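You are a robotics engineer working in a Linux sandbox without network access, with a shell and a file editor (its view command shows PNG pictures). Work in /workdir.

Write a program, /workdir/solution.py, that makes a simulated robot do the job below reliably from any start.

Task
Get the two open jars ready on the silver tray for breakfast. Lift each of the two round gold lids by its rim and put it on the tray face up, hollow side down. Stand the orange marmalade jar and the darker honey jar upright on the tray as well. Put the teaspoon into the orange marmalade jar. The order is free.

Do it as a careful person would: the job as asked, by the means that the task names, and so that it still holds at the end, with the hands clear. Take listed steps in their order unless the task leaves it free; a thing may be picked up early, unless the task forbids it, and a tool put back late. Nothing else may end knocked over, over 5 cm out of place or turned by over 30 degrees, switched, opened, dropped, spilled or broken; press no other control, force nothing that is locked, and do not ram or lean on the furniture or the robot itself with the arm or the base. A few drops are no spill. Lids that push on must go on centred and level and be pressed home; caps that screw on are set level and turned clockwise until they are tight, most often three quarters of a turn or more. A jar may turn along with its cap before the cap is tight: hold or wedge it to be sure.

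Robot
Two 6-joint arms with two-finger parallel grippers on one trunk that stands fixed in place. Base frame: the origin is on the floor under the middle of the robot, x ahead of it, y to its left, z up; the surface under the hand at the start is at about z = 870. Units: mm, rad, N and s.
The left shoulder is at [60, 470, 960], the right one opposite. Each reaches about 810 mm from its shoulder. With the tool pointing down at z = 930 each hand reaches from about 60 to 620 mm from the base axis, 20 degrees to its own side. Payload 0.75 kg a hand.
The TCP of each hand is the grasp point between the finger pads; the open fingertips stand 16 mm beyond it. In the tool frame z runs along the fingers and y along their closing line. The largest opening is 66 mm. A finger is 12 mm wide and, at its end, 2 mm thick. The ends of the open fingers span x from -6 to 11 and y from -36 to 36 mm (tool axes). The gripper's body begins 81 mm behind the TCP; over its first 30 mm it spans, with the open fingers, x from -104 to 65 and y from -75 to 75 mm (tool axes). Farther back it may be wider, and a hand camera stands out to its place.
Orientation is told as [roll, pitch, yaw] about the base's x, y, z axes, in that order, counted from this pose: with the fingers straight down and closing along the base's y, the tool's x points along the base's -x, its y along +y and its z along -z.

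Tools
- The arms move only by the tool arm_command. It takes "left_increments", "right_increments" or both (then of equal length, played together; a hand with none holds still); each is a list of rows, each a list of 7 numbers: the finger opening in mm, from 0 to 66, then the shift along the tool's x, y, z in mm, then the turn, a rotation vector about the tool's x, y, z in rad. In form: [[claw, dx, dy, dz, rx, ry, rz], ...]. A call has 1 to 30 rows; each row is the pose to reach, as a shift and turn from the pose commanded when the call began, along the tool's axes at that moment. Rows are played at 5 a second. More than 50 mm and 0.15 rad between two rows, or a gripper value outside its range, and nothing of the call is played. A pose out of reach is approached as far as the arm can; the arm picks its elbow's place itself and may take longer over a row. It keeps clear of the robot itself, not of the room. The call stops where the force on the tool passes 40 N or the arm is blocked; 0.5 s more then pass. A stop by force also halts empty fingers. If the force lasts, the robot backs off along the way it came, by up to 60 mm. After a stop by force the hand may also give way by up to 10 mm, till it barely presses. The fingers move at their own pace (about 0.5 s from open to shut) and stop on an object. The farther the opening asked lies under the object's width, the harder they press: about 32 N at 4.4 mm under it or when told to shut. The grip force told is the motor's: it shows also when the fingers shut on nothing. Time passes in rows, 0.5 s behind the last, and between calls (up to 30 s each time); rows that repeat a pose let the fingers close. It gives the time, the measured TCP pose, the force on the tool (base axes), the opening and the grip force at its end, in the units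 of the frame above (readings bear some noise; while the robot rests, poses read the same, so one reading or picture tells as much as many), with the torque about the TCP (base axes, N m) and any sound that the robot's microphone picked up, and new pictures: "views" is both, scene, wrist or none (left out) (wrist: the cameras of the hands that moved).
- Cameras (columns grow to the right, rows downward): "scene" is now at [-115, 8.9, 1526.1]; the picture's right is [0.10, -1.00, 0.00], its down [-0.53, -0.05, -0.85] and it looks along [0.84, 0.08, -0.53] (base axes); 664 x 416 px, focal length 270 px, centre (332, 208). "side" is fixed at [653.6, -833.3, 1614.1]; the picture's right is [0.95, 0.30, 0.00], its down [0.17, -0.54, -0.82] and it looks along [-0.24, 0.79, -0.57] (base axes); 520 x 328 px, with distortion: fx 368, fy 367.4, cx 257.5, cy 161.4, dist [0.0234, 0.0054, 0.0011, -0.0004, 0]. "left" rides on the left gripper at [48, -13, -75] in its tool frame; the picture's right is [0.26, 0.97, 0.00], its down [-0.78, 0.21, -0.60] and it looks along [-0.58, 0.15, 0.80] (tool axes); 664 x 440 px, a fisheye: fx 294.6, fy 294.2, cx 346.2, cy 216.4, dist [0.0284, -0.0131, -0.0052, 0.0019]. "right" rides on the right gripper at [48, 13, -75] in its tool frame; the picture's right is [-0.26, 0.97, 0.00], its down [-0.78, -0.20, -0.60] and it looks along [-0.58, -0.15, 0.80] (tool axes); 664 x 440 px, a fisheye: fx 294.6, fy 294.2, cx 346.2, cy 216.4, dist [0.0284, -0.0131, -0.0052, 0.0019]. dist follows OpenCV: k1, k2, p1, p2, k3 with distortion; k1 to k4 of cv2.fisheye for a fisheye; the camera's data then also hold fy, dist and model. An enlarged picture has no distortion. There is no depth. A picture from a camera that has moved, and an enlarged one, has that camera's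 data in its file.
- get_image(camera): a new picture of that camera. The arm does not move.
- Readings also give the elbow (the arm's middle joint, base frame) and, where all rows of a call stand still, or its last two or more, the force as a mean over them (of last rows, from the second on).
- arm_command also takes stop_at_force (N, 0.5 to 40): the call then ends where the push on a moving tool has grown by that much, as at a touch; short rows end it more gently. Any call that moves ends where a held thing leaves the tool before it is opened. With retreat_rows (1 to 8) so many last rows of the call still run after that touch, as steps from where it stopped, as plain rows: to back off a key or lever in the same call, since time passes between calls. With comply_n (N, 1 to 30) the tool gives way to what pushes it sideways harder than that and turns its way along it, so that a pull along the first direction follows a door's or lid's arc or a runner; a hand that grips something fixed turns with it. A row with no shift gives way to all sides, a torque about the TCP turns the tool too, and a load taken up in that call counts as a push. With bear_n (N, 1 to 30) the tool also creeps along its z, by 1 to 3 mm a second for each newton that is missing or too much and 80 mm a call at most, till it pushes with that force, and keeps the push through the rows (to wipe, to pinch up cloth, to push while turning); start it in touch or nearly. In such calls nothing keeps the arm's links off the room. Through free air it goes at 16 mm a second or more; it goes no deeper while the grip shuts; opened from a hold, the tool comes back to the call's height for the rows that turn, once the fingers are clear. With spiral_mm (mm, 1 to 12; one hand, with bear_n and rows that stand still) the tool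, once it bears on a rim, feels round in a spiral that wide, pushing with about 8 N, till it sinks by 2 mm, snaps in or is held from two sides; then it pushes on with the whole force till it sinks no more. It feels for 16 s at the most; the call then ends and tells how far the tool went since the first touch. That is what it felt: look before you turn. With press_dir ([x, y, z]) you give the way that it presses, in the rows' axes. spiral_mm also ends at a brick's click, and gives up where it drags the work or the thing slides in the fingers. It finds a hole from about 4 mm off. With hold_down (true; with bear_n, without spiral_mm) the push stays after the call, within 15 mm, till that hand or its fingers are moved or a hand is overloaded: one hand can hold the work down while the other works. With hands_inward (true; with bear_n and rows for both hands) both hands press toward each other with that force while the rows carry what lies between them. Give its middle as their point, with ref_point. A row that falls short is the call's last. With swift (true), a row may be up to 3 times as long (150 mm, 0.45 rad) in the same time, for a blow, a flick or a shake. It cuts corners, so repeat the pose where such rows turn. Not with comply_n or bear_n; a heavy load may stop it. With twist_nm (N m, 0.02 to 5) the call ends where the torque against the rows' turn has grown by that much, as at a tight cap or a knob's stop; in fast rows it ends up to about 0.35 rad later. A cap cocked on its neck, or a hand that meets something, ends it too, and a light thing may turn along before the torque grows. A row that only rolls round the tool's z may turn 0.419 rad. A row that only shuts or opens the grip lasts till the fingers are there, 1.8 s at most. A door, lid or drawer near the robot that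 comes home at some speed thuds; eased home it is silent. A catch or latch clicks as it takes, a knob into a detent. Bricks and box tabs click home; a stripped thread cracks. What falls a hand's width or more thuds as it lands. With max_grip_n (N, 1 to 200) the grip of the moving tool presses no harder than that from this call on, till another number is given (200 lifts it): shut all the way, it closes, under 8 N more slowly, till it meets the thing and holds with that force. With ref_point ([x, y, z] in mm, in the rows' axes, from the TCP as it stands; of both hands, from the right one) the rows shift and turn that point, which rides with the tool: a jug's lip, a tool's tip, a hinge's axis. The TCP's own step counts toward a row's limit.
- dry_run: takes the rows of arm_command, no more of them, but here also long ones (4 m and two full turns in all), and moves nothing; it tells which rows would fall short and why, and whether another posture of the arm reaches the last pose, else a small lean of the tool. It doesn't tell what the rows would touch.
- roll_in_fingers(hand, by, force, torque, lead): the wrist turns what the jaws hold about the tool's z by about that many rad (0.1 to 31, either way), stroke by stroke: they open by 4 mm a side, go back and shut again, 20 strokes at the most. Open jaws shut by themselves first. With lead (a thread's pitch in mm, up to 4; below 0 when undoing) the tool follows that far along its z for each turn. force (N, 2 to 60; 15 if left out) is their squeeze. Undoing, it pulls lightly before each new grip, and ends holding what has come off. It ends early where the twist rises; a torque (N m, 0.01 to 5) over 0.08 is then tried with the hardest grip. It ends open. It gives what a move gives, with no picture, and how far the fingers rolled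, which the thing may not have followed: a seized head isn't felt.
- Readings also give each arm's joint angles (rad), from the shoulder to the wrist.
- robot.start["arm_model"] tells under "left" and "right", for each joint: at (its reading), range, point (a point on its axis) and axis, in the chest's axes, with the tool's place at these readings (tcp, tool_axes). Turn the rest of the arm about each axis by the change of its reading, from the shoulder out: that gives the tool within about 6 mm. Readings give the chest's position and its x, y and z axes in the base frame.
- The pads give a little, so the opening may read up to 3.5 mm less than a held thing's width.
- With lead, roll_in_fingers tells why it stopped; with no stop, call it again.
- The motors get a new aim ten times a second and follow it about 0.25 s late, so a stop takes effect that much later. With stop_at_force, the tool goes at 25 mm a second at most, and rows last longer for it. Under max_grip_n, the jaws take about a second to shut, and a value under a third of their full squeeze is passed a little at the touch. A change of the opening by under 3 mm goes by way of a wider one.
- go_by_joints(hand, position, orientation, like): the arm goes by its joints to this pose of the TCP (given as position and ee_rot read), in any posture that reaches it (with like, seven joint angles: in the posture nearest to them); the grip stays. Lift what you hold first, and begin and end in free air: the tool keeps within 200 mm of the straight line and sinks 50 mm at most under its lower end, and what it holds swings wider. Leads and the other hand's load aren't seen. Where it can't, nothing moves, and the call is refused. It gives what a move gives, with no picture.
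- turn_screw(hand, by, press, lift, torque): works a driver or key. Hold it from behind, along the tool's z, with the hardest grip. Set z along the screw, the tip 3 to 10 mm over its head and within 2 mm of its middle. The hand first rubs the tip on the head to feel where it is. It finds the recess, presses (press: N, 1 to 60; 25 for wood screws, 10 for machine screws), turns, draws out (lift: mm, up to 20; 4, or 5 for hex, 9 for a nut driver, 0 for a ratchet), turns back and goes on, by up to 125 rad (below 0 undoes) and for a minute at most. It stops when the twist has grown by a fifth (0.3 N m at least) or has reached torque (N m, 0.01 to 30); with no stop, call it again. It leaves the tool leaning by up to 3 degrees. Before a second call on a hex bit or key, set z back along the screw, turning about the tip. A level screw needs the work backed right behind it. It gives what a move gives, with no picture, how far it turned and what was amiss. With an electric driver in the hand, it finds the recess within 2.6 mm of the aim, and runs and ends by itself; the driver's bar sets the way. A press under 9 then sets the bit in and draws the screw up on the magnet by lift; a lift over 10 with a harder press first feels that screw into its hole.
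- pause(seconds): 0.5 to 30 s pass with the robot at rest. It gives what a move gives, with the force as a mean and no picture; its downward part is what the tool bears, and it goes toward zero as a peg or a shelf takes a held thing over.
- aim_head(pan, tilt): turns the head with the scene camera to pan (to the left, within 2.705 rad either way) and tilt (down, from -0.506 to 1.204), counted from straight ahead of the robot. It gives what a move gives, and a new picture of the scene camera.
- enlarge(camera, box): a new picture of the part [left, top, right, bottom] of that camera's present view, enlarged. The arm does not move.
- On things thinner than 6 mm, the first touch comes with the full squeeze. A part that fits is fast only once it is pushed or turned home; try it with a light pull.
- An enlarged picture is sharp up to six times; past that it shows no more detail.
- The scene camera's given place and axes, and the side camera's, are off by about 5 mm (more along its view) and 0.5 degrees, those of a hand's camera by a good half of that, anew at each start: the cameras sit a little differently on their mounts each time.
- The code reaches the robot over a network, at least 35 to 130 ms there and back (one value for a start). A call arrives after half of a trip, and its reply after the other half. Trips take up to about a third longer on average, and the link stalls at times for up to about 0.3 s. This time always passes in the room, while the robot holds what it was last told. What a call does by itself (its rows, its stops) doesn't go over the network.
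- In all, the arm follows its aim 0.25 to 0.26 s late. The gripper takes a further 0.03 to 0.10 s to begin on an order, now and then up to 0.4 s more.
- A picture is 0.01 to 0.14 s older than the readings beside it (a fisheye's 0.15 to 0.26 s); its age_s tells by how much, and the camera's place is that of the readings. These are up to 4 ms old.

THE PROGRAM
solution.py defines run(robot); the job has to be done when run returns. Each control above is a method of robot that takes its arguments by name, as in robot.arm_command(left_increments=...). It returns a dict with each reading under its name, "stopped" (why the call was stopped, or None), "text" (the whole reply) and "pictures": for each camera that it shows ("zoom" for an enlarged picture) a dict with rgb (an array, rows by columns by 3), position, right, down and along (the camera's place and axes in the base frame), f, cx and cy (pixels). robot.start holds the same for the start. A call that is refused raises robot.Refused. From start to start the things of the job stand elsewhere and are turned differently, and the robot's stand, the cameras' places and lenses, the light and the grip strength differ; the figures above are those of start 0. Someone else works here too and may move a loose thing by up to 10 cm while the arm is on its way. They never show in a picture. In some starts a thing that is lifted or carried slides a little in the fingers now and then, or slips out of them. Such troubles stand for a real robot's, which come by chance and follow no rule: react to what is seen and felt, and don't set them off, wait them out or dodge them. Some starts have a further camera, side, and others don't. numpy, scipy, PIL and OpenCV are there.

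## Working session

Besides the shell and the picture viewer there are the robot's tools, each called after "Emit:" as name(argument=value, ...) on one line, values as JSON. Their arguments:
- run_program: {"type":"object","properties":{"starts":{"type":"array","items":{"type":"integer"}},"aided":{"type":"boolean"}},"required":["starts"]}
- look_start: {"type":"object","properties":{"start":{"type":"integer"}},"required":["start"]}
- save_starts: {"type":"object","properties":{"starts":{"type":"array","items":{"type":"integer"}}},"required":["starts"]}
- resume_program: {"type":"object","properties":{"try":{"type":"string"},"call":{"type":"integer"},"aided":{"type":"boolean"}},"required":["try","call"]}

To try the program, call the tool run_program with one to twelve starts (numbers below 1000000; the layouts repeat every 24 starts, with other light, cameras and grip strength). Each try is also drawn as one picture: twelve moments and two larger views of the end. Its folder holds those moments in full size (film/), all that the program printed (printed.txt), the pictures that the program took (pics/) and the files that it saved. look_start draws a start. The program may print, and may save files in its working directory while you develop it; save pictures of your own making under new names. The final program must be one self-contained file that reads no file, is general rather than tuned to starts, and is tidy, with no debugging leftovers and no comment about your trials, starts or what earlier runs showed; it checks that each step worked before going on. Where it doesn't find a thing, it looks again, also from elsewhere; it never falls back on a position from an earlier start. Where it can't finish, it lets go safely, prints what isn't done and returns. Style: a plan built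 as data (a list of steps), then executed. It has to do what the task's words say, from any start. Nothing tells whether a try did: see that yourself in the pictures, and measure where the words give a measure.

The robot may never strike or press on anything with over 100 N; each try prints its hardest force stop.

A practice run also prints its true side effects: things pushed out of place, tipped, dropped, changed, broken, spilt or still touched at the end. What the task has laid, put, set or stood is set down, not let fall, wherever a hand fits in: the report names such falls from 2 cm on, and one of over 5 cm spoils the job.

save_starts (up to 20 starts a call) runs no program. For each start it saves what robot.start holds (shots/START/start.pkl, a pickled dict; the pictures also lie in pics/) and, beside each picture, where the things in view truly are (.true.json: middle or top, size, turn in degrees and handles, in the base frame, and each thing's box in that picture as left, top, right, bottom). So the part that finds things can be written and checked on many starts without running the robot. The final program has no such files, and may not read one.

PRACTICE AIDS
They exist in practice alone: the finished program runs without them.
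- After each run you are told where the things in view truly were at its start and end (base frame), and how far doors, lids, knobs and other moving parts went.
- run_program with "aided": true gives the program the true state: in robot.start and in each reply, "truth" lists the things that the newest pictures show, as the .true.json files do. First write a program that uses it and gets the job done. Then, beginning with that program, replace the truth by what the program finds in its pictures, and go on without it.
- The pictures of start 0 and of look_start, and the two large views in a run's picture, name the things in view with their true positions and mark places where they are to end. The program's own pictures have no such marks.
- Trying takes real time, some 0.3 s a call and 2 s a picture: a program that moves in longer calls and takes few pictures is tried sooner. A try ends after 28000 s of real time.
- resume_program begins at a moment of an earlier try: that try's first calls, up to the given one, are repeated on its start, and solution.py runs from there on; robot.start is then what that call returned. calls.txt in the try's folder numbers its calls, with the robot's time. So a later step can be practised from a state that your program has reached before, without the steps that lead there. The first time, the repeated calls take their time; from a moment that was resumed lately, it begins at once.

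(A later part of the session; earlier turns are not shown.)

View /workdir/dev/m.png

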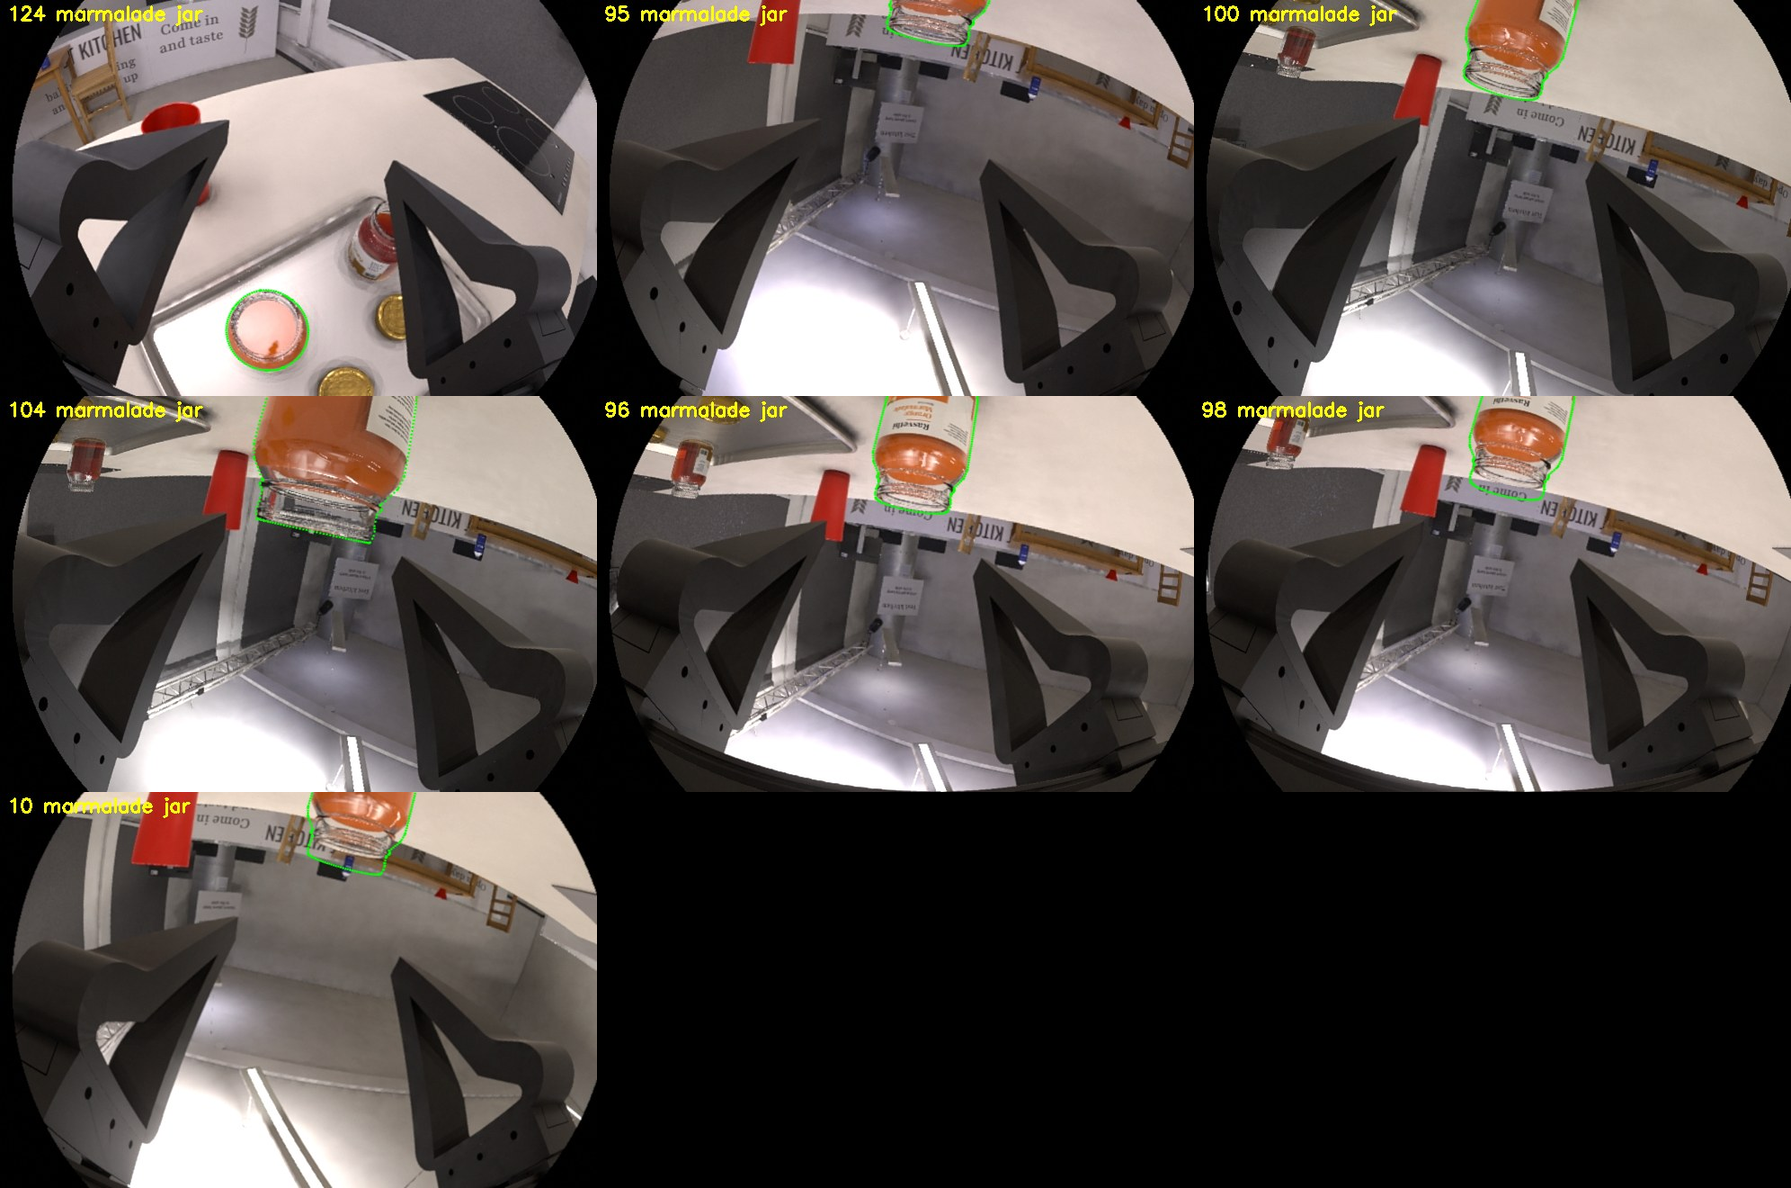

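```bash
cd /workdir && wc -l src/*.py dev/*.py && cat src/a_head.py src/b_arm.py
```

```text
   114 src/a_head.py
   211 src/b_arm.py
   133 src/c_view.py
   141 src/d_shapes.py
   135 src/e_find.py
   283 src/f_plan.py
    68 src/g_hand.py
   176 src/h_do.py
    26 dev/col.py
    67 dev/collect.py
    24 dev/common.py
    24 dev/ev1.py
    24 dev/ev2.py
    24 dev/ev3.py
    10 dev/ev4.py
    25 dev/ev5.py
    31 dev/ev6.py
    20 dev/ev7.py
    18 dev/fake.py
    19 dev/fing.py
    56 dev/fingfit.py
    23 dev/head0.py
    25 dev/id1.py
     6 dev/id2.py
    32 dev/id3.py
    16 dev/id4.py
    36 dev/kin.py
    10 dev/lay.py
     8 dev/list.py
   110 dev/log.py
     9 dev/montage.py
    31 dev/prof.py
    10 dev/sh.py
    10 dev/sh2.py
  1338 dev/solution_keep.py
    24 dev/sp.py
    28 dev/spoontest.py
     7 dev/sum.py
    38 dev/sysid.py
     7 dev/t1.py
     7 dev/t2.py
     5 dev/t3.py
     7 dev/t4.py
    10 dev/t5.py
     7 dev/t6.py
    11 dev/t8.py
    25 dev/vis.py
  3469 total
"""Breakfast tray: two lids and two open jars go onto the tray, the teaspoon into the marmalade.

The head camera surveys the counter, a plan (a list of steps) is made from what it shows, and
the steps are carried out one by one. Each grasp is steered by the hand's own camera. After
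each step the counter is surveyed again, and the plan is made anew if anything is amiss.
Units are mm and rad, in the base frame unless the tool frame is named.
"""
import itertools
from dataclasses import dataclass, replace

import cv2
import numpy as np
from scipy import ndimage
from scipy.spatial.transform import Rotation

TABLE = 870.0
AHEAD, LEFT, UP = np.eye(3)
HANDS = ("left", "right")
OPEN = 66.0


class Trouble(Exception):
    """A step did not work out; the counter has to be looked at again."""


class Stopped(Trouble):
    """The robot broke off a move."""


# ---------------------------------------------------------------- geometry

def unit(v):
    return v / np.maximum(np.linalg.norm(v, axis=-1, keepdims=True), 1e-9)


def wrap(angle):
    return (angle + np.pi) % (2 * np.pi) - np.pi


def turn(vector):
    return Rotation.from_rotvec(vector).as_matrix()


def turn_of(matrix):
    return Rotation.from_matrix(matrix).as_rotvec()


def about_y(angle):
    c, s = np.cos(angle), np.sin(angle)
    return np.array([[c, 0, s], [0, 1, 0], [-s, 0, c]])


def about_z(angle):
    c, s = np.cos(angle), np.sin(angle)
    return np.array([[c, -s, 0], [s, c, 0], [0, 0, 1]])


def heading(vector):
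    return np.arctan2(vector[..., 1], vector[..., 0])


def level(angle):
    """The horizontal unit vector with that heading."""
    return np.stack([np.cos(angle), np.sin(angle), np.zeros_like(angle, float)], axis=-1)


def apart(a, b):
    """Horizontal distance."""
    return np.hypot(a[..., 0] - b[..., 0], a[..., 1] - b[..., 1])


@dataclass(frozen=True, eq=False)
class Pose:
    at: np.ndarray
    axes: np.ndarray

    def place(self, points):
        """From this frame to the base frame."""
        return self.at + np.asarray(points, float) @ self.axes.T

    def local(self, points):
        """From the base frame to this frame."""
        return (np.asarray(points, float) - self.at) @ self.axes

    def times(self, inner):
        return Pose(self.place(inner.at), self.axes @ inner.axes)

    def holding(self, outer):
        """The other pose as seen from this frame."""
        return Pose(self.local(outer.at), self.axes.T @ outer.axes)

    def inverse(self):
        return Pose(-self.at @ self.axes, self.axes.T)

    def shifted(self, by):
        return Pose(self.at + by, self.axes)

    def turned(self, vector, pivot):
        matrix = turn(vector)
        return Pose(pivot + matrix @ (self.at - pivot), matrix @ self.axes)

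    def toward(self, other, part):
        rotation = turn(part * turn_of(other.axes @ self.axes.T))
        return Pose(self.at + part * (other.at - self.at), rotation @ self.axes)

    def gap(self, other):
        """Distance and angle to the other pose."""
        return np.linalg.norm(other.at - self.at), np.linalg.norm(turn_of(other.axes @ self.axes.T))


def upright(at, yaw=0.0):
    return Pose(np.array(at, float), about_z(yaw))


# ---------------------------------------------------------------- arm kinematics

FINGERS_DOWN = np.diag([-1.0, 1.0, -1.0])
SHOULDER = {"left": np.array([60.0, 470.0, 960.0]), "right": np.array([60.0, -470.0, 960.0])}
UPPER_ARM, UPPER_BEND = np.hypot(300.0, 60.0), np.arctan2(60.0, 300.0)
FOREARM, HAND_LENGTH = 300.0, 200.0
WRIST = -HAND_LENGTH * UP
# The wrist is told by its sideways bend, its bend in the arm's plane and its twist.
JOINT_LOW = np.array([-3.054, -1.815, UPPER_BEND + 0.05, -1.5, -1.832, -3.054])
JOINT_HIGH = np.array([3.054, 1.221, 3.106, 1.5, 2.199, 3.054])


def tool_axes(yaw, pitch, twist=0.0):
    """Fingers leaning by pitch from straight down toward the heading yaw; untwisted, they close level."""
    return about_z(yaw) @ about_y(-pitch) @ FINGERS_DOWN @ about_z(twist)


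def bearing(hand, point):
    return heading(point - SHOULDER[hand])


def within_reach(hand, pose):
    """The pose, drawn toward the shoulder if the arm would be stretched."""
    wrist = pose.place(WRIST) - SHOULDER[hand]
    excess = np.hypot(*wrist[:2]) - np.sqrt(585.0 ** 2 - wrist[2] ** 2)
    return pose.shifted(-max(excess, 0) * level(heading(wrist)))


def skeleton(hand, joints):
    """Elbow, wrist and tool pose at these joint angles."""
    swing = about_z(joints[0])
    elbow = SHOULDER[hand] + UPPER_ARM * (swing @ about_y(joints[1] + UPPER_BEND))[:, 2]
    forearm = swing @ about_y(joints[1] + joints[2])
    wrist = elbow + FOREARM * forearm[:, 2]
    axes = forearm @ turn([joints[3], joints[4], 0]) @ about_z(joints[5])
    return elbow, wrist, Pose(wrist + HAND_LENGTH * axes[:, 2], axes)


def joints_for(hand, pose):
    """Joint angles for a tool pose, elbow up; stretched out if it is too far."""
    wrist = pose.place(WRIST) - SHOULDER[hand]
    bend = np.arccos(np.clip((wrist @ wrist - UPPER_ARM ** 2 - FOREARM ** 2) / (2 * UPPER_ARM * FOREARM), -1, 1))
    lean = np.arctan2(np.hypot(wrist[0], wrist[1]), wrist[2])
    shoulder = lean - np.arctan2(FOREARM * np.sin(bend), UPPER_ARM + FOREARM * np.cos(bend)) - UPPER_BEND
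    swing, elbow = heading(wrist), bend + UPPER_BEND
    rest = (about_z(swing) @ about_y(shoulder + elbow)).T @ pose.axes
    wrist_bend = unit(np.cross(UP, rest[:, 2])) * np.arctan2(np.hypot(*rest[:2, 2]), rest[2, 2])
    return np.array([swing, shoulder, elbow, *wrist_bend[:2], heading((turn(-wrist_bend) @ rest)[:, 0])])


def levers(joints):
    """How far the upper arm, the forearm and the hand each reach out, in m."""
    return np.array([UPPER_ARM, FOREARM, HAND_LENGTH]) / 1000 * np.sin(np.cumsum(joints[[1, 2, 4]]) + [UPPER_BEND, 0, 0])


def lag(joints, way, load):
    """How far weight and friction keep the soft joints from their command; load counts in jars."""
    upper, fore, tool = levers(joints)
    own = np.array([0, upper + 0.6 * fore + 0.2 * tool, fore + 0.33 * tool, 0, tool, 0])
    borne = np.array([0, upper + fore + tool, fore + tool, 0, tool, 0]) * load
    sag = own * [0, 68, 21, 0, 18, 0] + borne * [0, 23, 16, 0, 60, 0]
    friction = [2.8, 7.5, 3, 0, 4, 1.5] + own * [0, 31, 10, 0, 0, 0] + borne * [0, 8, 3, 0, 0, 0]
    return (sag - way * friction) / 1000


def overtaxed(hand, pose):
    """Whether the shoulder is too weak to draw in a jar that is held there."""
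    return levers(joints_for(hand, pose)) @ [1.15, 0.75, 0.35] > 0.512


def raised(hand, pose, height):
    """The pose that the elbow alone reaches at that height over this one."""
    joints = joints_for(hand, pose)
    slant = joints[1] + joints[2]
    outward = FOREARM * (np.sqrt(1 - (np.cos(slant) + height / FOREARM) ** 2) - np.sin(slant))
    return pose.shifted(height * UP + outward * level(joints[0]))


def eased(length):
    """Parts of a way of that many strides, starting and ending gently."""
    count = int(np.ceil(1.5 * max(length, 0.1)))
    parts = np.arange(1, count + 1) / count
    return parts * parts * (3 - 2 * parts)


def between(hand, start, goal, part):
    """That part of the way from one point to others, going round the shoulder."""
    shoulder = SHOULDER[hand]
    angle, radius, height = (first + part * (last - first) for first, last in (
        (bearing(hand, start), bearing(hand, goal)), (apart(start, shoulder), apart(goal, shoulder)),
        (start[2] - shoulder[2], goal[..., 2] - shoulder[2])))
    return shoulder + radius[..., None] * level(angle) + height[..., None] * UP


def glided(hand, start, goal, stride):
    """Poses along the way round the shoulder; the tool turns along with the arm's plane."""
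    distance, angle = start.gap(goal)
    first, last = (Pose(pose.at, about_z(-bearing(hand, pose.at)) @ pose.axes) for pose in (start, goal))
    ways = [(between(hand, start.at, goal.at, part), first.toward(last, part).axes)
            for part in eased(max(distance / stride, angle / 0.1))]
    return [Pose(at, about_z(bearing(hand, at)) @ axes) for at, axes in ways]


def swung(hand, start, goal, stride):
    """Poses along the way on which every joint turns evenly."""
    first, last = joints_for(hand, start), joints_for(hand, goal)
    distance, angle = start.gap(goal)
    length = max(distance / stride, max(np.abs(last - first).max(), angle) / 0.12)
    return [skeleton(hand, first + part * (last - first))[2] for part in eased(length)]


class Arm:
    """Moves one hand by its readings and makes up for the lag of its joints."""

    LEAST_TURN = np.array([0.001, 0.002, 0.002, 0.0, 0.004, 0.003])

    def __init__(self, robot, hand):
        self.robot, self.hand = robot, hand
        self.note(robot.start)
        self.aim = self.pose
        self.opening, self.load = OPEN, 0.0

    def note(self, reply):
        hand = self.hand
        axes = Rotation.from_euler("xyz", reply[hand + "_ee_rot"]).as_matrix() @ FINGERS_DOWN
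        self.pose = Pose(np.array(reply[hand + "_position"], float), axes)
        self.width = reply[hand + "_gripper_width"]
        self.joints = joints_for(hand, self.pose)

    def play(self, aims):
        """Sends the aims as rows, as many calls as it takes."""
        dense, last = [], self.aim
        for aim in aims:
            distance, angle = last.gap(aim)
            count = int(max(distance / 48, angle / 0.145)) + 1
            dense += [last.toward(aim, (k + 1) / count) for k in range(count)]
            last = aim
        for first in range(0, len(dense), 30):
            part = dense[first:first + 30]
            steps = [self.aim.holding(aim) for aim in part]
            rows = [[float(v) for v in (self.opening, *s.at, *turn_of(s.axes))] for s in steps]
            self.end_move(self.robot.arm_command(**{self.hand + "_increments": rows}), part[-1])

    def end_move(self, reply, aim):
        self.note(reply)
        self.aim = aim
        if reply["stopped"]:
            self.aim = skeleton(self.hand, self.joints - lag(self.joints, 0, self.load))[2]
            raise Stopped(f"the {self.hand} arm was stopped: {reply['stopped']}")

    def follow(self, poses):
        """Goes through the poses, each joint led by its lag."""
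        reached, way, aims = self.joints, np.zeros(6), []
        for pose in poses:
            wanted = joints_for(self.hand, pose)
            moves = (np.abs(wanted - reached) > self.LEAST_TURN) | (np.sign(wanted - reached) == way)
            way = np.where(moves, np.sign(wanted - reached), way)
            reached = np.where(moves, wanted, reached)
            aims.append(skeleton(self.hand, np.clip(reached - lag(reached, way, self.load), JOINT_LOW, JOINT_HIGH))[2])
        self.play(aims + aims[-1:])

    def go(self, goal, stride=25.0):
        self.follow(glided(self.hand, self.pose, goal, stride))

    def swing(self, goal, stride=40.0):
        self.follow(swung(self.hand, self.pose, goal, stride))

    def rise(self, goal, stride):
        """Goes up or down to the goal; with a load to its height by the elbow alone, for the shoulder is weak."""
        if not self.load:
            return self.go(goal, stride)
        start = Pose(self.pose.at, goal.axes)
        heights = eased(abs(goal.at[2] - start.at[2]) / stride) * (goal.at[2] - start.at[2])
        self.follow([raised(self.hand, start, height) for height in heights])

    def grip(self, opening):
        self.opening = opening
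        self.play([self.aim] * 4)

    def touch_down(self, pose, leeway):
        """Sinks from that pose, by up to leeway, till the arm follows no further."""
        heights = [np.inf, self.pose.at[2]]
        for depth in np.arange(4.0, leeway + 1, 4.0):
            try:
                self.rise(pose.shifted(-depth * UP), 4.0)
            except Stopped:
                break
            heights.append(self.pose.at[2])
            if heights[-3] - heights[-1] < 2.5:
                break
        else:
            raise Trouble(f"the {self.hand} hand felt nothing under it")
        LOG('  touch', np.array(heights[1:]) - pose.at[2])
        self.load = 0.0
        self.relax()

    def relax(self):
        """Aims at where the arm is, so that it neither presses nor springs when it lets go."""
        self.follow([self.pose])

    def park(self):
        """Goes out of the head's view, to a pose that is commanded outright."""
        joints = np.array([0.5 if self.hand == "left" else -0.5, -0.28, 1.53, 0, 1.89, 0])
        aim = skeleton(self.hand, joints)[2]
        if self.pose.gap(aim)[0] > 60:
            self.swing(aim)
        orientation = Rotation.from_matrix(aim.axes @ FINGERS_DOWN).as_euler("xyz")
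        self.end_move(self.robot.go_by_joints(hand=self.hand, position=aim.at.tolist(), orientation=orientation.tolist(),
                                              like=[-0.5, -0.28, 0, 1.53, 0, 1.89, 0]), aim)
```

```bash
cd /workdir && cat src/c_view.py src/d_shapes.py
```

```text
# ---------------------------------------------------------------- pictures

class View:
    """A picture together with the camera that took it."""

    def __init__(self, picture, pose=None):
        self.rgb = picture["rgb"].astype(np.float32)
        self.size = np.array(self.rgb.shape[1::-1])
        self.focal = np.array([picture["f"], picture.get("fy", picture["f"])])
        self.middle = np.array([picture["cx"], picture["cy"]])
        self.model, self.dist = picture.get("model"), picture.get("dist")
        axes = np.stack([picture["right"], picture["down"], picture["along"]], axis=1)
        self.pose = pose or Pose(np.array(picture["position"], float), Rotation.from_matrix(axes).as_matrix())
        self.usable = np.ones(self.rgb.shape[:2], np.float32)
        if self.model == "fisheye":
            self.usable = cv2.erode((self.rgb.max(axis=2) > 8).astype(np.float32), np.ones((5, 5)))

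    def pixels(self, points):
        seen = self.pose.local(points)
        off = np.maximum(np.hypot(seen[..., 0], seen[..., 1]), 1e-9)
        angle = np.minimum(np.arctan2(off, seen[..., 2]), 1.45)
        if self.model == "fisheye":
            radius = angle * np.polyval([*self.dist[::-1], 1.0], angle ** 2)
        else:
            radius = np.tan(angle)
            if self.model == "radial":
                radius = radius * np.polyval([*self.dist[1::-1], 1.0], np.minimum(radius, 1.5) ** 2)
        return self.middle + self.focal * seen[..., :2] * (radius / off)[..., None]

    def scale(self, point):
        """Pixels per mm at that point."""
        return self.focal[0] / np.linalg.norm(point - self.pose.at)

    def shows(self, point, margin=0):
        pixel = self.pixels(point)
        return bool(np.all(pixel >= margin) and np.all(pixel < self.size - margin))


def sample(image, pixels):
    """Values at pixels (rows x columns x 2); zero outside the picture."""
    return cv2.remap(image, pixels.astype(np.float32), None, cv2.INTER_LINEAR)


def blurred(image, sigma):
    return cv2.GaussianBlur(image, (0, 0), sigma)


def slopes(image):
    return cv2.Sobel(image, cv2.CV_32F, 1, 0, scale=0.125), cv2.Sobel(image, cv2.CV_32F, 0, 1, scale=0.125)


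def disc(radius):
    return cv2.getStructuringElement(cv2.MORPH_ELLIPSE, (2 * int(radius) + 1,) * 2)


def ramp(values, low, high):
    return np.clip((values - low) / (high - low), 0, 1).astype(np.float32)


def in_picture(view, points, outward):
    """Pixels of outline points and the outline's normals there."""
    pixels = view.pixels(points)
    return pixels, unit(view.pixels(points + 0.2 * outward) - pixels)


def seek(view, mask, outline, pose, shifts, blur):
    """Of the shifted poses, the one whose outline lies best on the mask's edge, with its score."""
    points, outward = outline(pose, view.pose.at)
    normals = in_picture(view, points, outward)[1]
    slope_x, slope_y = (s * view.usable for s in slopes(blurred(mask, blur)))
    pixels = view.pixels(points + shifts[:, None])
    fall = -(sample(slope_x, pixels) * normals[:, 0] + sample(slope_y, pixels) * normals[:, 1])
    scores = fall.mean(axis=1) * blur * 2.5
    return pose.shifted(shifts[scores.argmax()]), scores.max()


def match(view, mask, pattern, poses, shifts):
    """Of the poses, each with all the shifts, the one whose pattern agrees best with the mask, with its score."""
    points, weights = pattern
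    scores = np.array([sample(mask, view.pixels(pose.place(points) + shifts[:, None])) @ weights for pose in poses])
    which, shift = np.unravel_index(scores.argmax(), scores.shape)
    return poses[which].shifted(shifts[shift]), scores.max()


@dataclass
class Fit:
    pose: Pose
    support: float      # the part of the visible outline that lies on an edge
    visible: float      # the part of the outline that the picture shows


def fit(view, mask, outline, start, expected, pivot, spread, reach=6.0, swell=0.0):
    """Moves a rigid outline from start onto the mask's edge.

    spread holds the standard deviations of its shift and its turn about pivot from the expected
    pose; reach and swell (by how much the mask is wider than the thing) are in pixels.
    """
    pose, spread = start, np.maximum(np.asarray(spread, float), 1e-5)
    for width in (reach / 2, reach / 3, reach / 5, 0.9, 0.7):
        width = max(width, 0.7)
        points, outward = outline(pose, view.pose.at)
        pixels, normals = in_picture(view, points, outward)
        motions = [np.broadcast_to(axis, points.shape) for axis in np.eye(3)]
        motions += [np.cross(axis, points - pivot) for axis in np.eye(3)]
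        jacobian = np.stack([((view.pixels(points + 1e-3 * m) - pixels) * normals).sum(1) * 1e3 for m in motions], 1)
        offsets = np.arange(-np.ceil(3.5 * width), np.ceil(3.5 * width) + 0.1, 0.5)
        probes = pixels[:, None] + (offsets + swell)[:, None] * normals[:, None]
        usable = sample(view.usable, probes).min(axis=1) > 0.99
        fall = np.maximum(-np.gradient(sample(mask, probes), axis=1), 0) * usable[:, None]
        rotation = turn_of(pose.axes @ expected.axes.T)
        so_far = np.r_[pose.at - expected.turned(rotation, pivot).at, rotation]
        step, weight = np.zeros(6), np.zeros(len(points))
        for _ in range(6):
            near = fall * np.exp(-0.5 * ((offsets - (jacobian @ step)[:, None]) / width) ** 2)
            total = near.sum(axis=1) + 1e-6
            wanted, weight = near @ offsets / total, total / (total + 0.3)
            weighted = jacobian.T * weight * (30 / len(points) / width ** 2)
            step = np.linalg.solve(weighted @ jacobian + np.diag(spread ** -2), weighted @ wanted - so_far / spread ** 2)
        pose = pose.turned(step[3:], pivot).shifted(step[:3])
    return Fit(pose, float((weight > 0.35).sum() / max(usable.sum(), 1)), float(usable.mean()))


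def grid(*spans):
    """All shifts on a grid; each span is (direction, half length, step)."""
    lines = [np.outer(np.arange(-np.floor(half / step), np.floor(half / step) + 1) * step, way) for way, half, step in spans]
    return np.array([sum(parts) for parts in itertools.product(*lines)])


def curve_outline(points, tangents, eye):
    """Outline of a curve that runs anticlockwise round a thing as seen from eye."""
    return points, unit(np.cross(tangents, eye - points))


# ---------------------------------------------------------------- the shapes of things

def along(line, spacing):
    """Evenly spaced points on a polyline."""
    lengths = np.r_[0, np.cumsum(np.linalg.norm(np.diff(line, axis=0), axis=1))]
    places = np.arange(spacing / 2, lengths[-1], spacing)
    return np.stack([np.interp(places, lengths, column) for column in line.T], axis=1)


class Round:
    """A solid of revolution, given by (radius, height) from its foot to its top."""

    def __init__(self, profile):
        self.profile = np.array([(0, profile[0][1]), *profile, (0, profile[-1][1])], float)
        self.radius, self.height = self.profile.max(axis=0)
        self.rings = np.vstack([along(self.profile[1:-1], 2.0), profile])
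        core = grid((AHEAD, 0.6 * self.radius, 0.3 * self.radius), (LEFT, 0.6 * self.radius, 0.6 * self.radius))
        self.core = np.vstack([core + UP * part * self.height for part in (0.2, 0.45, 0.7)])

    def outline(self, pose, eye):
        seen_from = pose.local(eye)
        low, high = self.profile[:-1], self.profile[1:]
        outward, upward = (high - low)[:, 1], (low - high)[:, 0]
        facing = outward * low[:, 0] + upward * (low[:, 1] - seen_from[2])
        grazing = np.arccos(np.clip(facing / np.maximum(outward * np.hypot(*seen_from[:2]), 1e-6), -1, 1))
        path = np.vstack([np.linspace((*corner, a), (*corner, b), 16)
                          for corner, a, b in zip(high, grazing, grazing[1:])])
        radius, height, angle = path.T
        half = np.stack([radius * np.cos(angle), radius * np.sin(angle), height], axis=1)
        line = along(np.vstack([half, half[::-1] * [1, -1, 1]]), 2.0) @ about_z(heading(seen_from)).T
        rays = line - seen_from
        crossing = (self.rings[:, 1] - seen_from[2]) / np.where(np.abs(rays[:, 2:]) < 1e-3, 1e-3, rays[:, 2:])
        off_axis = np.linalg.norm(seen_from[:2] + crossing[..., None] * rays[:, None, :2], axis=2)
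        free = (off_axis > self.rings[:, 0] - 0.3).all(axis=1)
        tangents = np.roll(line, -1, axis=0) - np.roll(line, 1, axis=0)
        return curve_outline(pose.place(line[free]), tangents[free] @ pose.axes.T, eye)


def spoon_pattern():
    """Points on the teaspoon (weights above 0) and round it (below 0); x runs toward the bowl."""
    way, half, height = np.array([(-70, 3, 2), (-66, 4.7, 2), (-35, 4, 2), (-15, 3.3, 5), (5, 2.7, 9), (18, 2.6, 11),
                                  (28, 9.5, 10), (43, 14.5, 9), (58, 12.3, 10), (70, 2, 11)]).T
    x = np.arange(-68.0, 69.0, 4.0)
    half, z = np.interp(x, way, half), np.interp(x, way, height)
    on = np.vstack([np.stack([x, part * half, z], axis=1) for part in (-0.7, 0, 0.7)])
    beside = np.vstack([np.stack([x, side * (half + 6), z], axis=1) for side in (-1, 1)])
    beyond = np.array([(side * end, y, 6.5 + 4.5 * side) for side in (-1, 1) for end in (74, 77, 80) for y in (-3, 3)])
    off = np.vstack([beside, beyond])
    return np.vstack([on, off]), np.r_[np.full(len(on), 1 / len(on)), np.full(len(off), -1 / len(off))]


def tray_pattern():
    """Points on the tray's rim (weights above 0) and to both sides of it (below 0)."""
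    corners = np.array([(1, 1), (-1, 1), (-1, -1), (1, -1), (1, 1)])
    rims = [along(np.c_[corners * (TRAY_HALF - inset), np.full(5, 6)], 20.0) for inset in (0, 12, 38, -24)]
    weights = [np.full(len(rim), sign * 0.5 / len(rim)) for rim, sign in zip(rims, (1, 1, -1, -1))]
    return np.vstack(rims), np.concatenate(weights)


TRAY_HALF, TRAY_HEIGHT, TRAY_WALL, TRAY_FLOOR = np.array([195.0, 135.0]), 18.0, 17.0, 4.0
TRAY_PATTERN, SPOON_PATTERN = tray_pattern(), spoon_pattern()
CUP_SHAPE = Round([(27, 0), (39, 138)])
LID_SHAPE = Round([(28.9, 0), (28.9, 12), (28.3, 13.4), (27, 14)])
MARMALADE_SHAPE = Round([(31, 0), (34.5, 2), (36, 6), (36, 69), (34.5, 75), (28, 85), (29, 87), (27.4, 89.5),
                         (27.4, 95), (28, 97), (28, 100), (27, 103)])
HONEY_SHAPE = Round([(30, 0), (33.5, 2), (35, 6), (35, 62), (33.5, 68), (27, 78), (28.2, 80), (26.2, 82.5),
                     (26.2, 88), (26.8, 90), (26.8, 93), (26, 96)])


def finger_outline(opening):
    """The edges of the two fingertips as the hand's camera sees them."""
    edge = np.array([(11.3, 7.6, 0), (8.3, 0, 16), (-2.0, 0, 16), (-10.5, 2.1, -10)]) + (0, opening / 2, 0)
    parts = np.linspace(0.15, 0.85, 10)[:, None]
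    points = np.vstack([a + parts * (b - a) for a, b in zip(edge, edge[1:])])
    tangents = np.repeat(np.diff(edge, axis=0), len(parts), axis=0)
    points, tangents = np.vstack([points, points * [1, -1, 1]]), np.vstack([tangents, tangents * [-1, 1, -1]])
    return lambda pose, eye: curve_outline(pose.place(points), tangents @ pose.axes.T, eye)


# ---------------------------------------------------------------- telling things from the counter

def balanced(view, centre):
    """The picture with its colours divided by that of the counter around centre."""
    ring = grid(((1, 0, 0), 160, 10), ((0, 1, 0), 160, 10)) + (centre[0], centre[1], TABLE)
    colours = sample(view.rgb, view.pixels(ring)[None])[0]
    light = colours.mean(axis=1)
    plain = (light > 0.6 * np.percentile(light, 95)) & (np.ptp(colours, axis=1) < 0.4 * light)
    return view.rgb / (np.median(colours[plain], axis=0) if plain.any() else np.full(3, 140, np.float32))


def warmth(colours):
    """Near 0 for the counter and for steel, over 0.3 for gold, orange and red."""
    return (colours[..., 0] - colours[..., 2]) / (colours[..., 0] + colours[..., 2] + 0.12)


def edginess(colours):
    """Relative change of colour from pixel to pixel."""
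    smooth = blurred(colours, 0.6)
    slope_x, slope_y = slopes(smooth)
    return np.sqrt((slope_x ** 2 + slope_y ** 2).mean(axis=2)) / (0.5 + 0.5 * smooth.mean(axis=2))


def yellowness(colours):
    """Of a warm colour: 0 for red, 1 for yellow."""
    return (colours[..., 1] - colours[..., 2]) / np.maximum(colours[..., 0] - colours[..., 2], 0.02)


def gold(colours):
    return ramp(warmth(colours), 0.08, 0.32) * ramp(yellowness(colours), 0.45, 0.58)


def orange(colours):
    tint = ramp(-np.abs(yellowness(colours) - 0.35), -0.2, -0.13)
    return ramp(warmth(colours), 0.2, 0.35) * tint * ramp(colours[..., 0], 0.55, 0.75)


def amber(colours):
    return ramp(warmth(colours), 0.12, 0.25) * ramp(yellowness(colours), 0.55, 0.4) * ramp(colours[..., 0], 0.8, 0.6)


def scarlet(colours):
    return ramp(warmth(colours), 0.35, 0.55) * ramp(yellowness(colours), 0.22, 0.14)


def solid_mask(colours, gap):
    """Whatever is coloured or has sharp edges, with gaps of that many pixels closed."""
    mask = np.maximum(ramp(warmth(colours), 0.1, 0.35), ramp(edginess(colours), 0.02, 0.07))
    return cv2.morphologyEx(mask, cv2.MORPH_CLOSE, disc(gap))


def steel_mask(colours):
    """Cutlery mirrors the room in sharp, colourless streaks."""
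    streaks = np.maximum(ramp(edginess(colours), 0.03, 0.16), ramp(colours.mean(axis=2), 1.2, 1.5))
    return cv2.morphologyEx(streaks, cv2.MORPH_CLOSE, disc(2)) * ramp(-warmth(colours), -0.3, -0.15)


def finger_mask(view):
    grey = view.rgb.mean(axis=2)
    return ramp(-grey / np.percentile(grey[60:200, 220:460], 75), -0.95, -0.2)
```

```bash
cd /workdir && cat src/e_find.py
```

```text
# ---------------------------------------------------------------- finding things

@dataclass(frozen=True, eq=False)
class Kind:
    """A kind of round thing: how it looks and how it is taken."""
    shape: Round
    colour: callable
    cover: float                # the least part of it that shows this colour
    glass: bool = False
    hold: tuple = (0.0, 0.0)    # the height at which it is gripped, and how far that lies beyond the TCP
    pitches: tuple = ()         # leans of the tool, in degrees, the best first
    approach: tuple = ()        # stations on the way in, as (back, up) from the grasp
    lift: float = 0.0           # how high it is carried


LID_WAYS = (9.5, 11.0), (25, 35, 12, 45), ((120, 180), (34, 72), (14, 32), (7, 17)), 36.0
JAR_WAYS = (45, 55, 65, 35, 75), ((150, 120), (100, 60), (55, 30), (33, 18)), 50.0
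LID = Kind(LID_SHAPE, gold, 0.65, False, *LID_WAYS)
MARMALADE = Kind(MARMALADE_SHAPE, orange, 0.25, True, (96.0, 6.0), *JAR_WAYS)
HONEY = Kind(HONEY_SHAPE, amber, 0.15, True, (89.0, 6.0), *JAR_WAYS)
CUP = Kind(CUP_SHAPE, scarlet, 0.7)

TRAY, SPOON, MARMALADE_JAR = "tray", "teaspoon", "marmalade jar"
KINDS = {"cup": CUP, MARMALADE_JAR: MARMALADE, "honey jar": HONEY, "first lid": LID, "second lid": LID}
TO_MOVE = tuple(name for name, kind in KINDS.items() if kind.pitches)
WORK_MIDDLE, WORK_HALF = np.array([600.0, 0.0, TABLE]), np.array([360.0, 780.0])


def silhouette(view, points, margin):
    """The part of the picture that these points span, widened by margin mm."""
    hull = cv2.convexHull(np.clip(view.pixels(points), -5000, 5000).round().astype(np.int32))
    region = cv2.fillConvexPoly(np.zeros(view.rgb.shape[:2], np.float32), hull, 1)
    return cv2.dilate(region, disc(margin * view.scale(points.mean(axis=0))))


def outline_mask(view, colours, kind, at):
    if kind.glass:
        return solid_mask(colours, np.clip(4 * view.scale(at), 2, 4))
    return cv2.morphologyEx(kind.colour(colours), cv2.MORPH_CLOSE, disc(np.clip(2 * view.scale(at), 1, 3)))


def find_round(view, colours, free, kind):
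    """Where a thing of that kind stands on the counter, or None."""
    core = kind.shape.core
    tint = blurred(kind.colour(colours) * free, 0.8)
    places = grid((AHEAD, WORK_HALF[0], 8), (LEFT, WORK_HALF[1], 8))
    pose, cover = match(view, tint, (core, np.full(len(core), 1 / len(core))), [upright(WORK_MIDDLE)], places)
    DEBUG.append(round(float(cover),2))
    if cover < kind.cover:
        return None
    mask, toward = outline_mask(view, colours, kind, pose.at), level(heading(pose.at - view.pose.at))
    shifts = grid((toward, 12 + 0.45 * kind.shape.height, 3), (np.cross(UP, toward), 24, 3))
    pose = seek(view, mask, kind.shape.outline, pose, shifts, 1.5)[0]
    found = fit(view, mask, kind.shape.outline, pose, pose, pose.at, [8, 8, 0, 0, 0, 0], 4, 1.0 * kind.glass)
    DEBUG.append('/%.2f'%found.support)
    return found.pose if kind is CUP or (found.visible > 0.8 and found.support > 0.5) else None


def from_above(view, image, cell, height):
    """The image laid out on the counter's plane, and the places of its cells."""
    x, y = (np.arange(-half, half + 1, cell) for half in WORK_HALF + 100)
    places = WORK_MIDDLE + np.stack([*np.meshgrid(x, y, indexing="ij"), np.zeros((len(x), len(y)))], axis=2)
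    return sample(image, view.pixels(places + height * UP)), places


def sweep(layout, places, pattern, yaws):
    """The pose on the counter at which a flat pattern agrees best with a mask laid out from above."""
    points, weights = pattern
    cell = places[1, 0, 0] - places[0, 0, 0]
    half = int(np.abs(np.linalg.norm(points[:, :2], axis=1)).max() / cell) + 2
    best = (-np.inf, None)
    for yaw in yaws:
        kernel = np.zeros((2 * half + 1,) * 2, np.float32)
        np.add.at(kernel, tuple((half + (points @ about_z(yaw).T)[:, :2] / cell).round().astype(int).T), weights)
        scores = cv2.filter2D(layout, -1, kernel, borderType=cv2.BORDER_CONSTANT)
        if scores.max() > best[0]:
            best = scores.max(), upright(places[np.unravel_index(scores.argmax(), scores.shape)], yaw)
    return best[1]


def spun(pose, half, step):
    """The pose turned about its own upright by all angles on a grid."""
    return [pose.times(upright((0, 0, 0), angle)) for angle in np.arange(-half, half + step / 2, step)]


def find_tray(view, colours, free):
    edges = ramp(edginess(colours), 0.02, 0.08) * view.usable * free
    edges = blurred(edges, max(3 * view.scale(WORK_MIDDLE), 0.7))
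    rough = sweep(*from_above(view, edges, 6, 6), TRAY_PATTERN, np.radians(np.arange(0, 180, 3)))
    pose, score = match(view, edges, TRAY_PATTERN, spun(rough, 0.04, 0.008), grid((AHEAD, 8, 2), (LEFT, 8, 2)))
    DEBUG.append(round(float(score),2))
    return pose if score > 0.3 else None


def find_spoon(view, colours, free):
    """The teaspoon is a narrow thing that is lighter or darker than the plain surface round it."""
    grey, places = from_above(view, colours.mean(axis=2), 2.5, 5)
    plain = cv2.medianBlur(np.clip(grey * 100, 0, 255).astype(np.uint8), 27) / np.float32(100)
    patches = ndimage.label(plain > 0.68)[0]
    largest = (patches == np.bincount(patches[patches > 0], minlength=1).argmax()).astype(np.uint8)
    counter = cv2.erode(cv2.fillConvexPoly(largest * 0, cv2.convexHull(cv2.findNonZero(largest)), 1), disc(2))
    open_counter = counter * from_above(view, free * view.usable, 2.5, 5)[0]
    glints = ramp(grey / np.maximum(plain, 0.85), 1.15, 1.35) * open_counter * (plain > 0.6)
    odd = ramp(np.abs(grey / (plain + 0.01) - 1), 0.1, 0.3) * open_counter * ramp(blurred(glints, 16), 0.001, 0.005)
    rough = sweep(blurred(odd, 0.8), places, SPOON_PATTERN, np.radians(np.arange(0, 360, 6)))
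    mask = blurred(steel_mask(colours) * free, 0.7)
    pose, score = match(view, mask, SPOON_PATTERN, spun(rough, 0.09, 0.03), grid((AHEAD, 10, 2), (LEFT, 10, 2)))
    DEBUG.append(round(float(score),2))
    return pose if score > 0.3 else None


def search(view, scene, wanted):
    """The scene with those of the wanted things added that this view shows."""
    scene = dict(scene)
    colours = balanced(view, scene[TRAY].at if TRAY in scene else WORK_MIDDLE)
    free = np.ones_like(view.usable)
    for name, kind in KINDS.items():
        if name not in scene and (name in wanted or kind is CUP):
            pose = find_round(view, colours, free, kind)
            scene.update({name: pose} if pose else {})
        if name in scene:
            free *= 1 - silhouette(view, kind.shape.outline(scene[name], view.pose.at)[0], 10)
    if TRAY not in scene:
        pose = find_tray(view, colours, free)
        scene.update({TRAY: pose} if pose else {})
    if SPOON not in scene and SPOON in wanted:
        if TRAY in scene:
            corners = np.array([(1, 1, 0), (-1, 1, 0), (-1, -1, 0), (1, -1, 0)])
            outer, inner = (scene[TRAY].place(corners * [*(TRAY_HALF - inset), 0] + 8 * UP) for inset in (-12, 30))
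            free *= 1 - silhouette(view, outer, 0) + silhouette(view, inner, 0)
        pose = find_spoon(view, colours, free)
        scene.update({SPOON: pose} if pose else {})
    return scene
```

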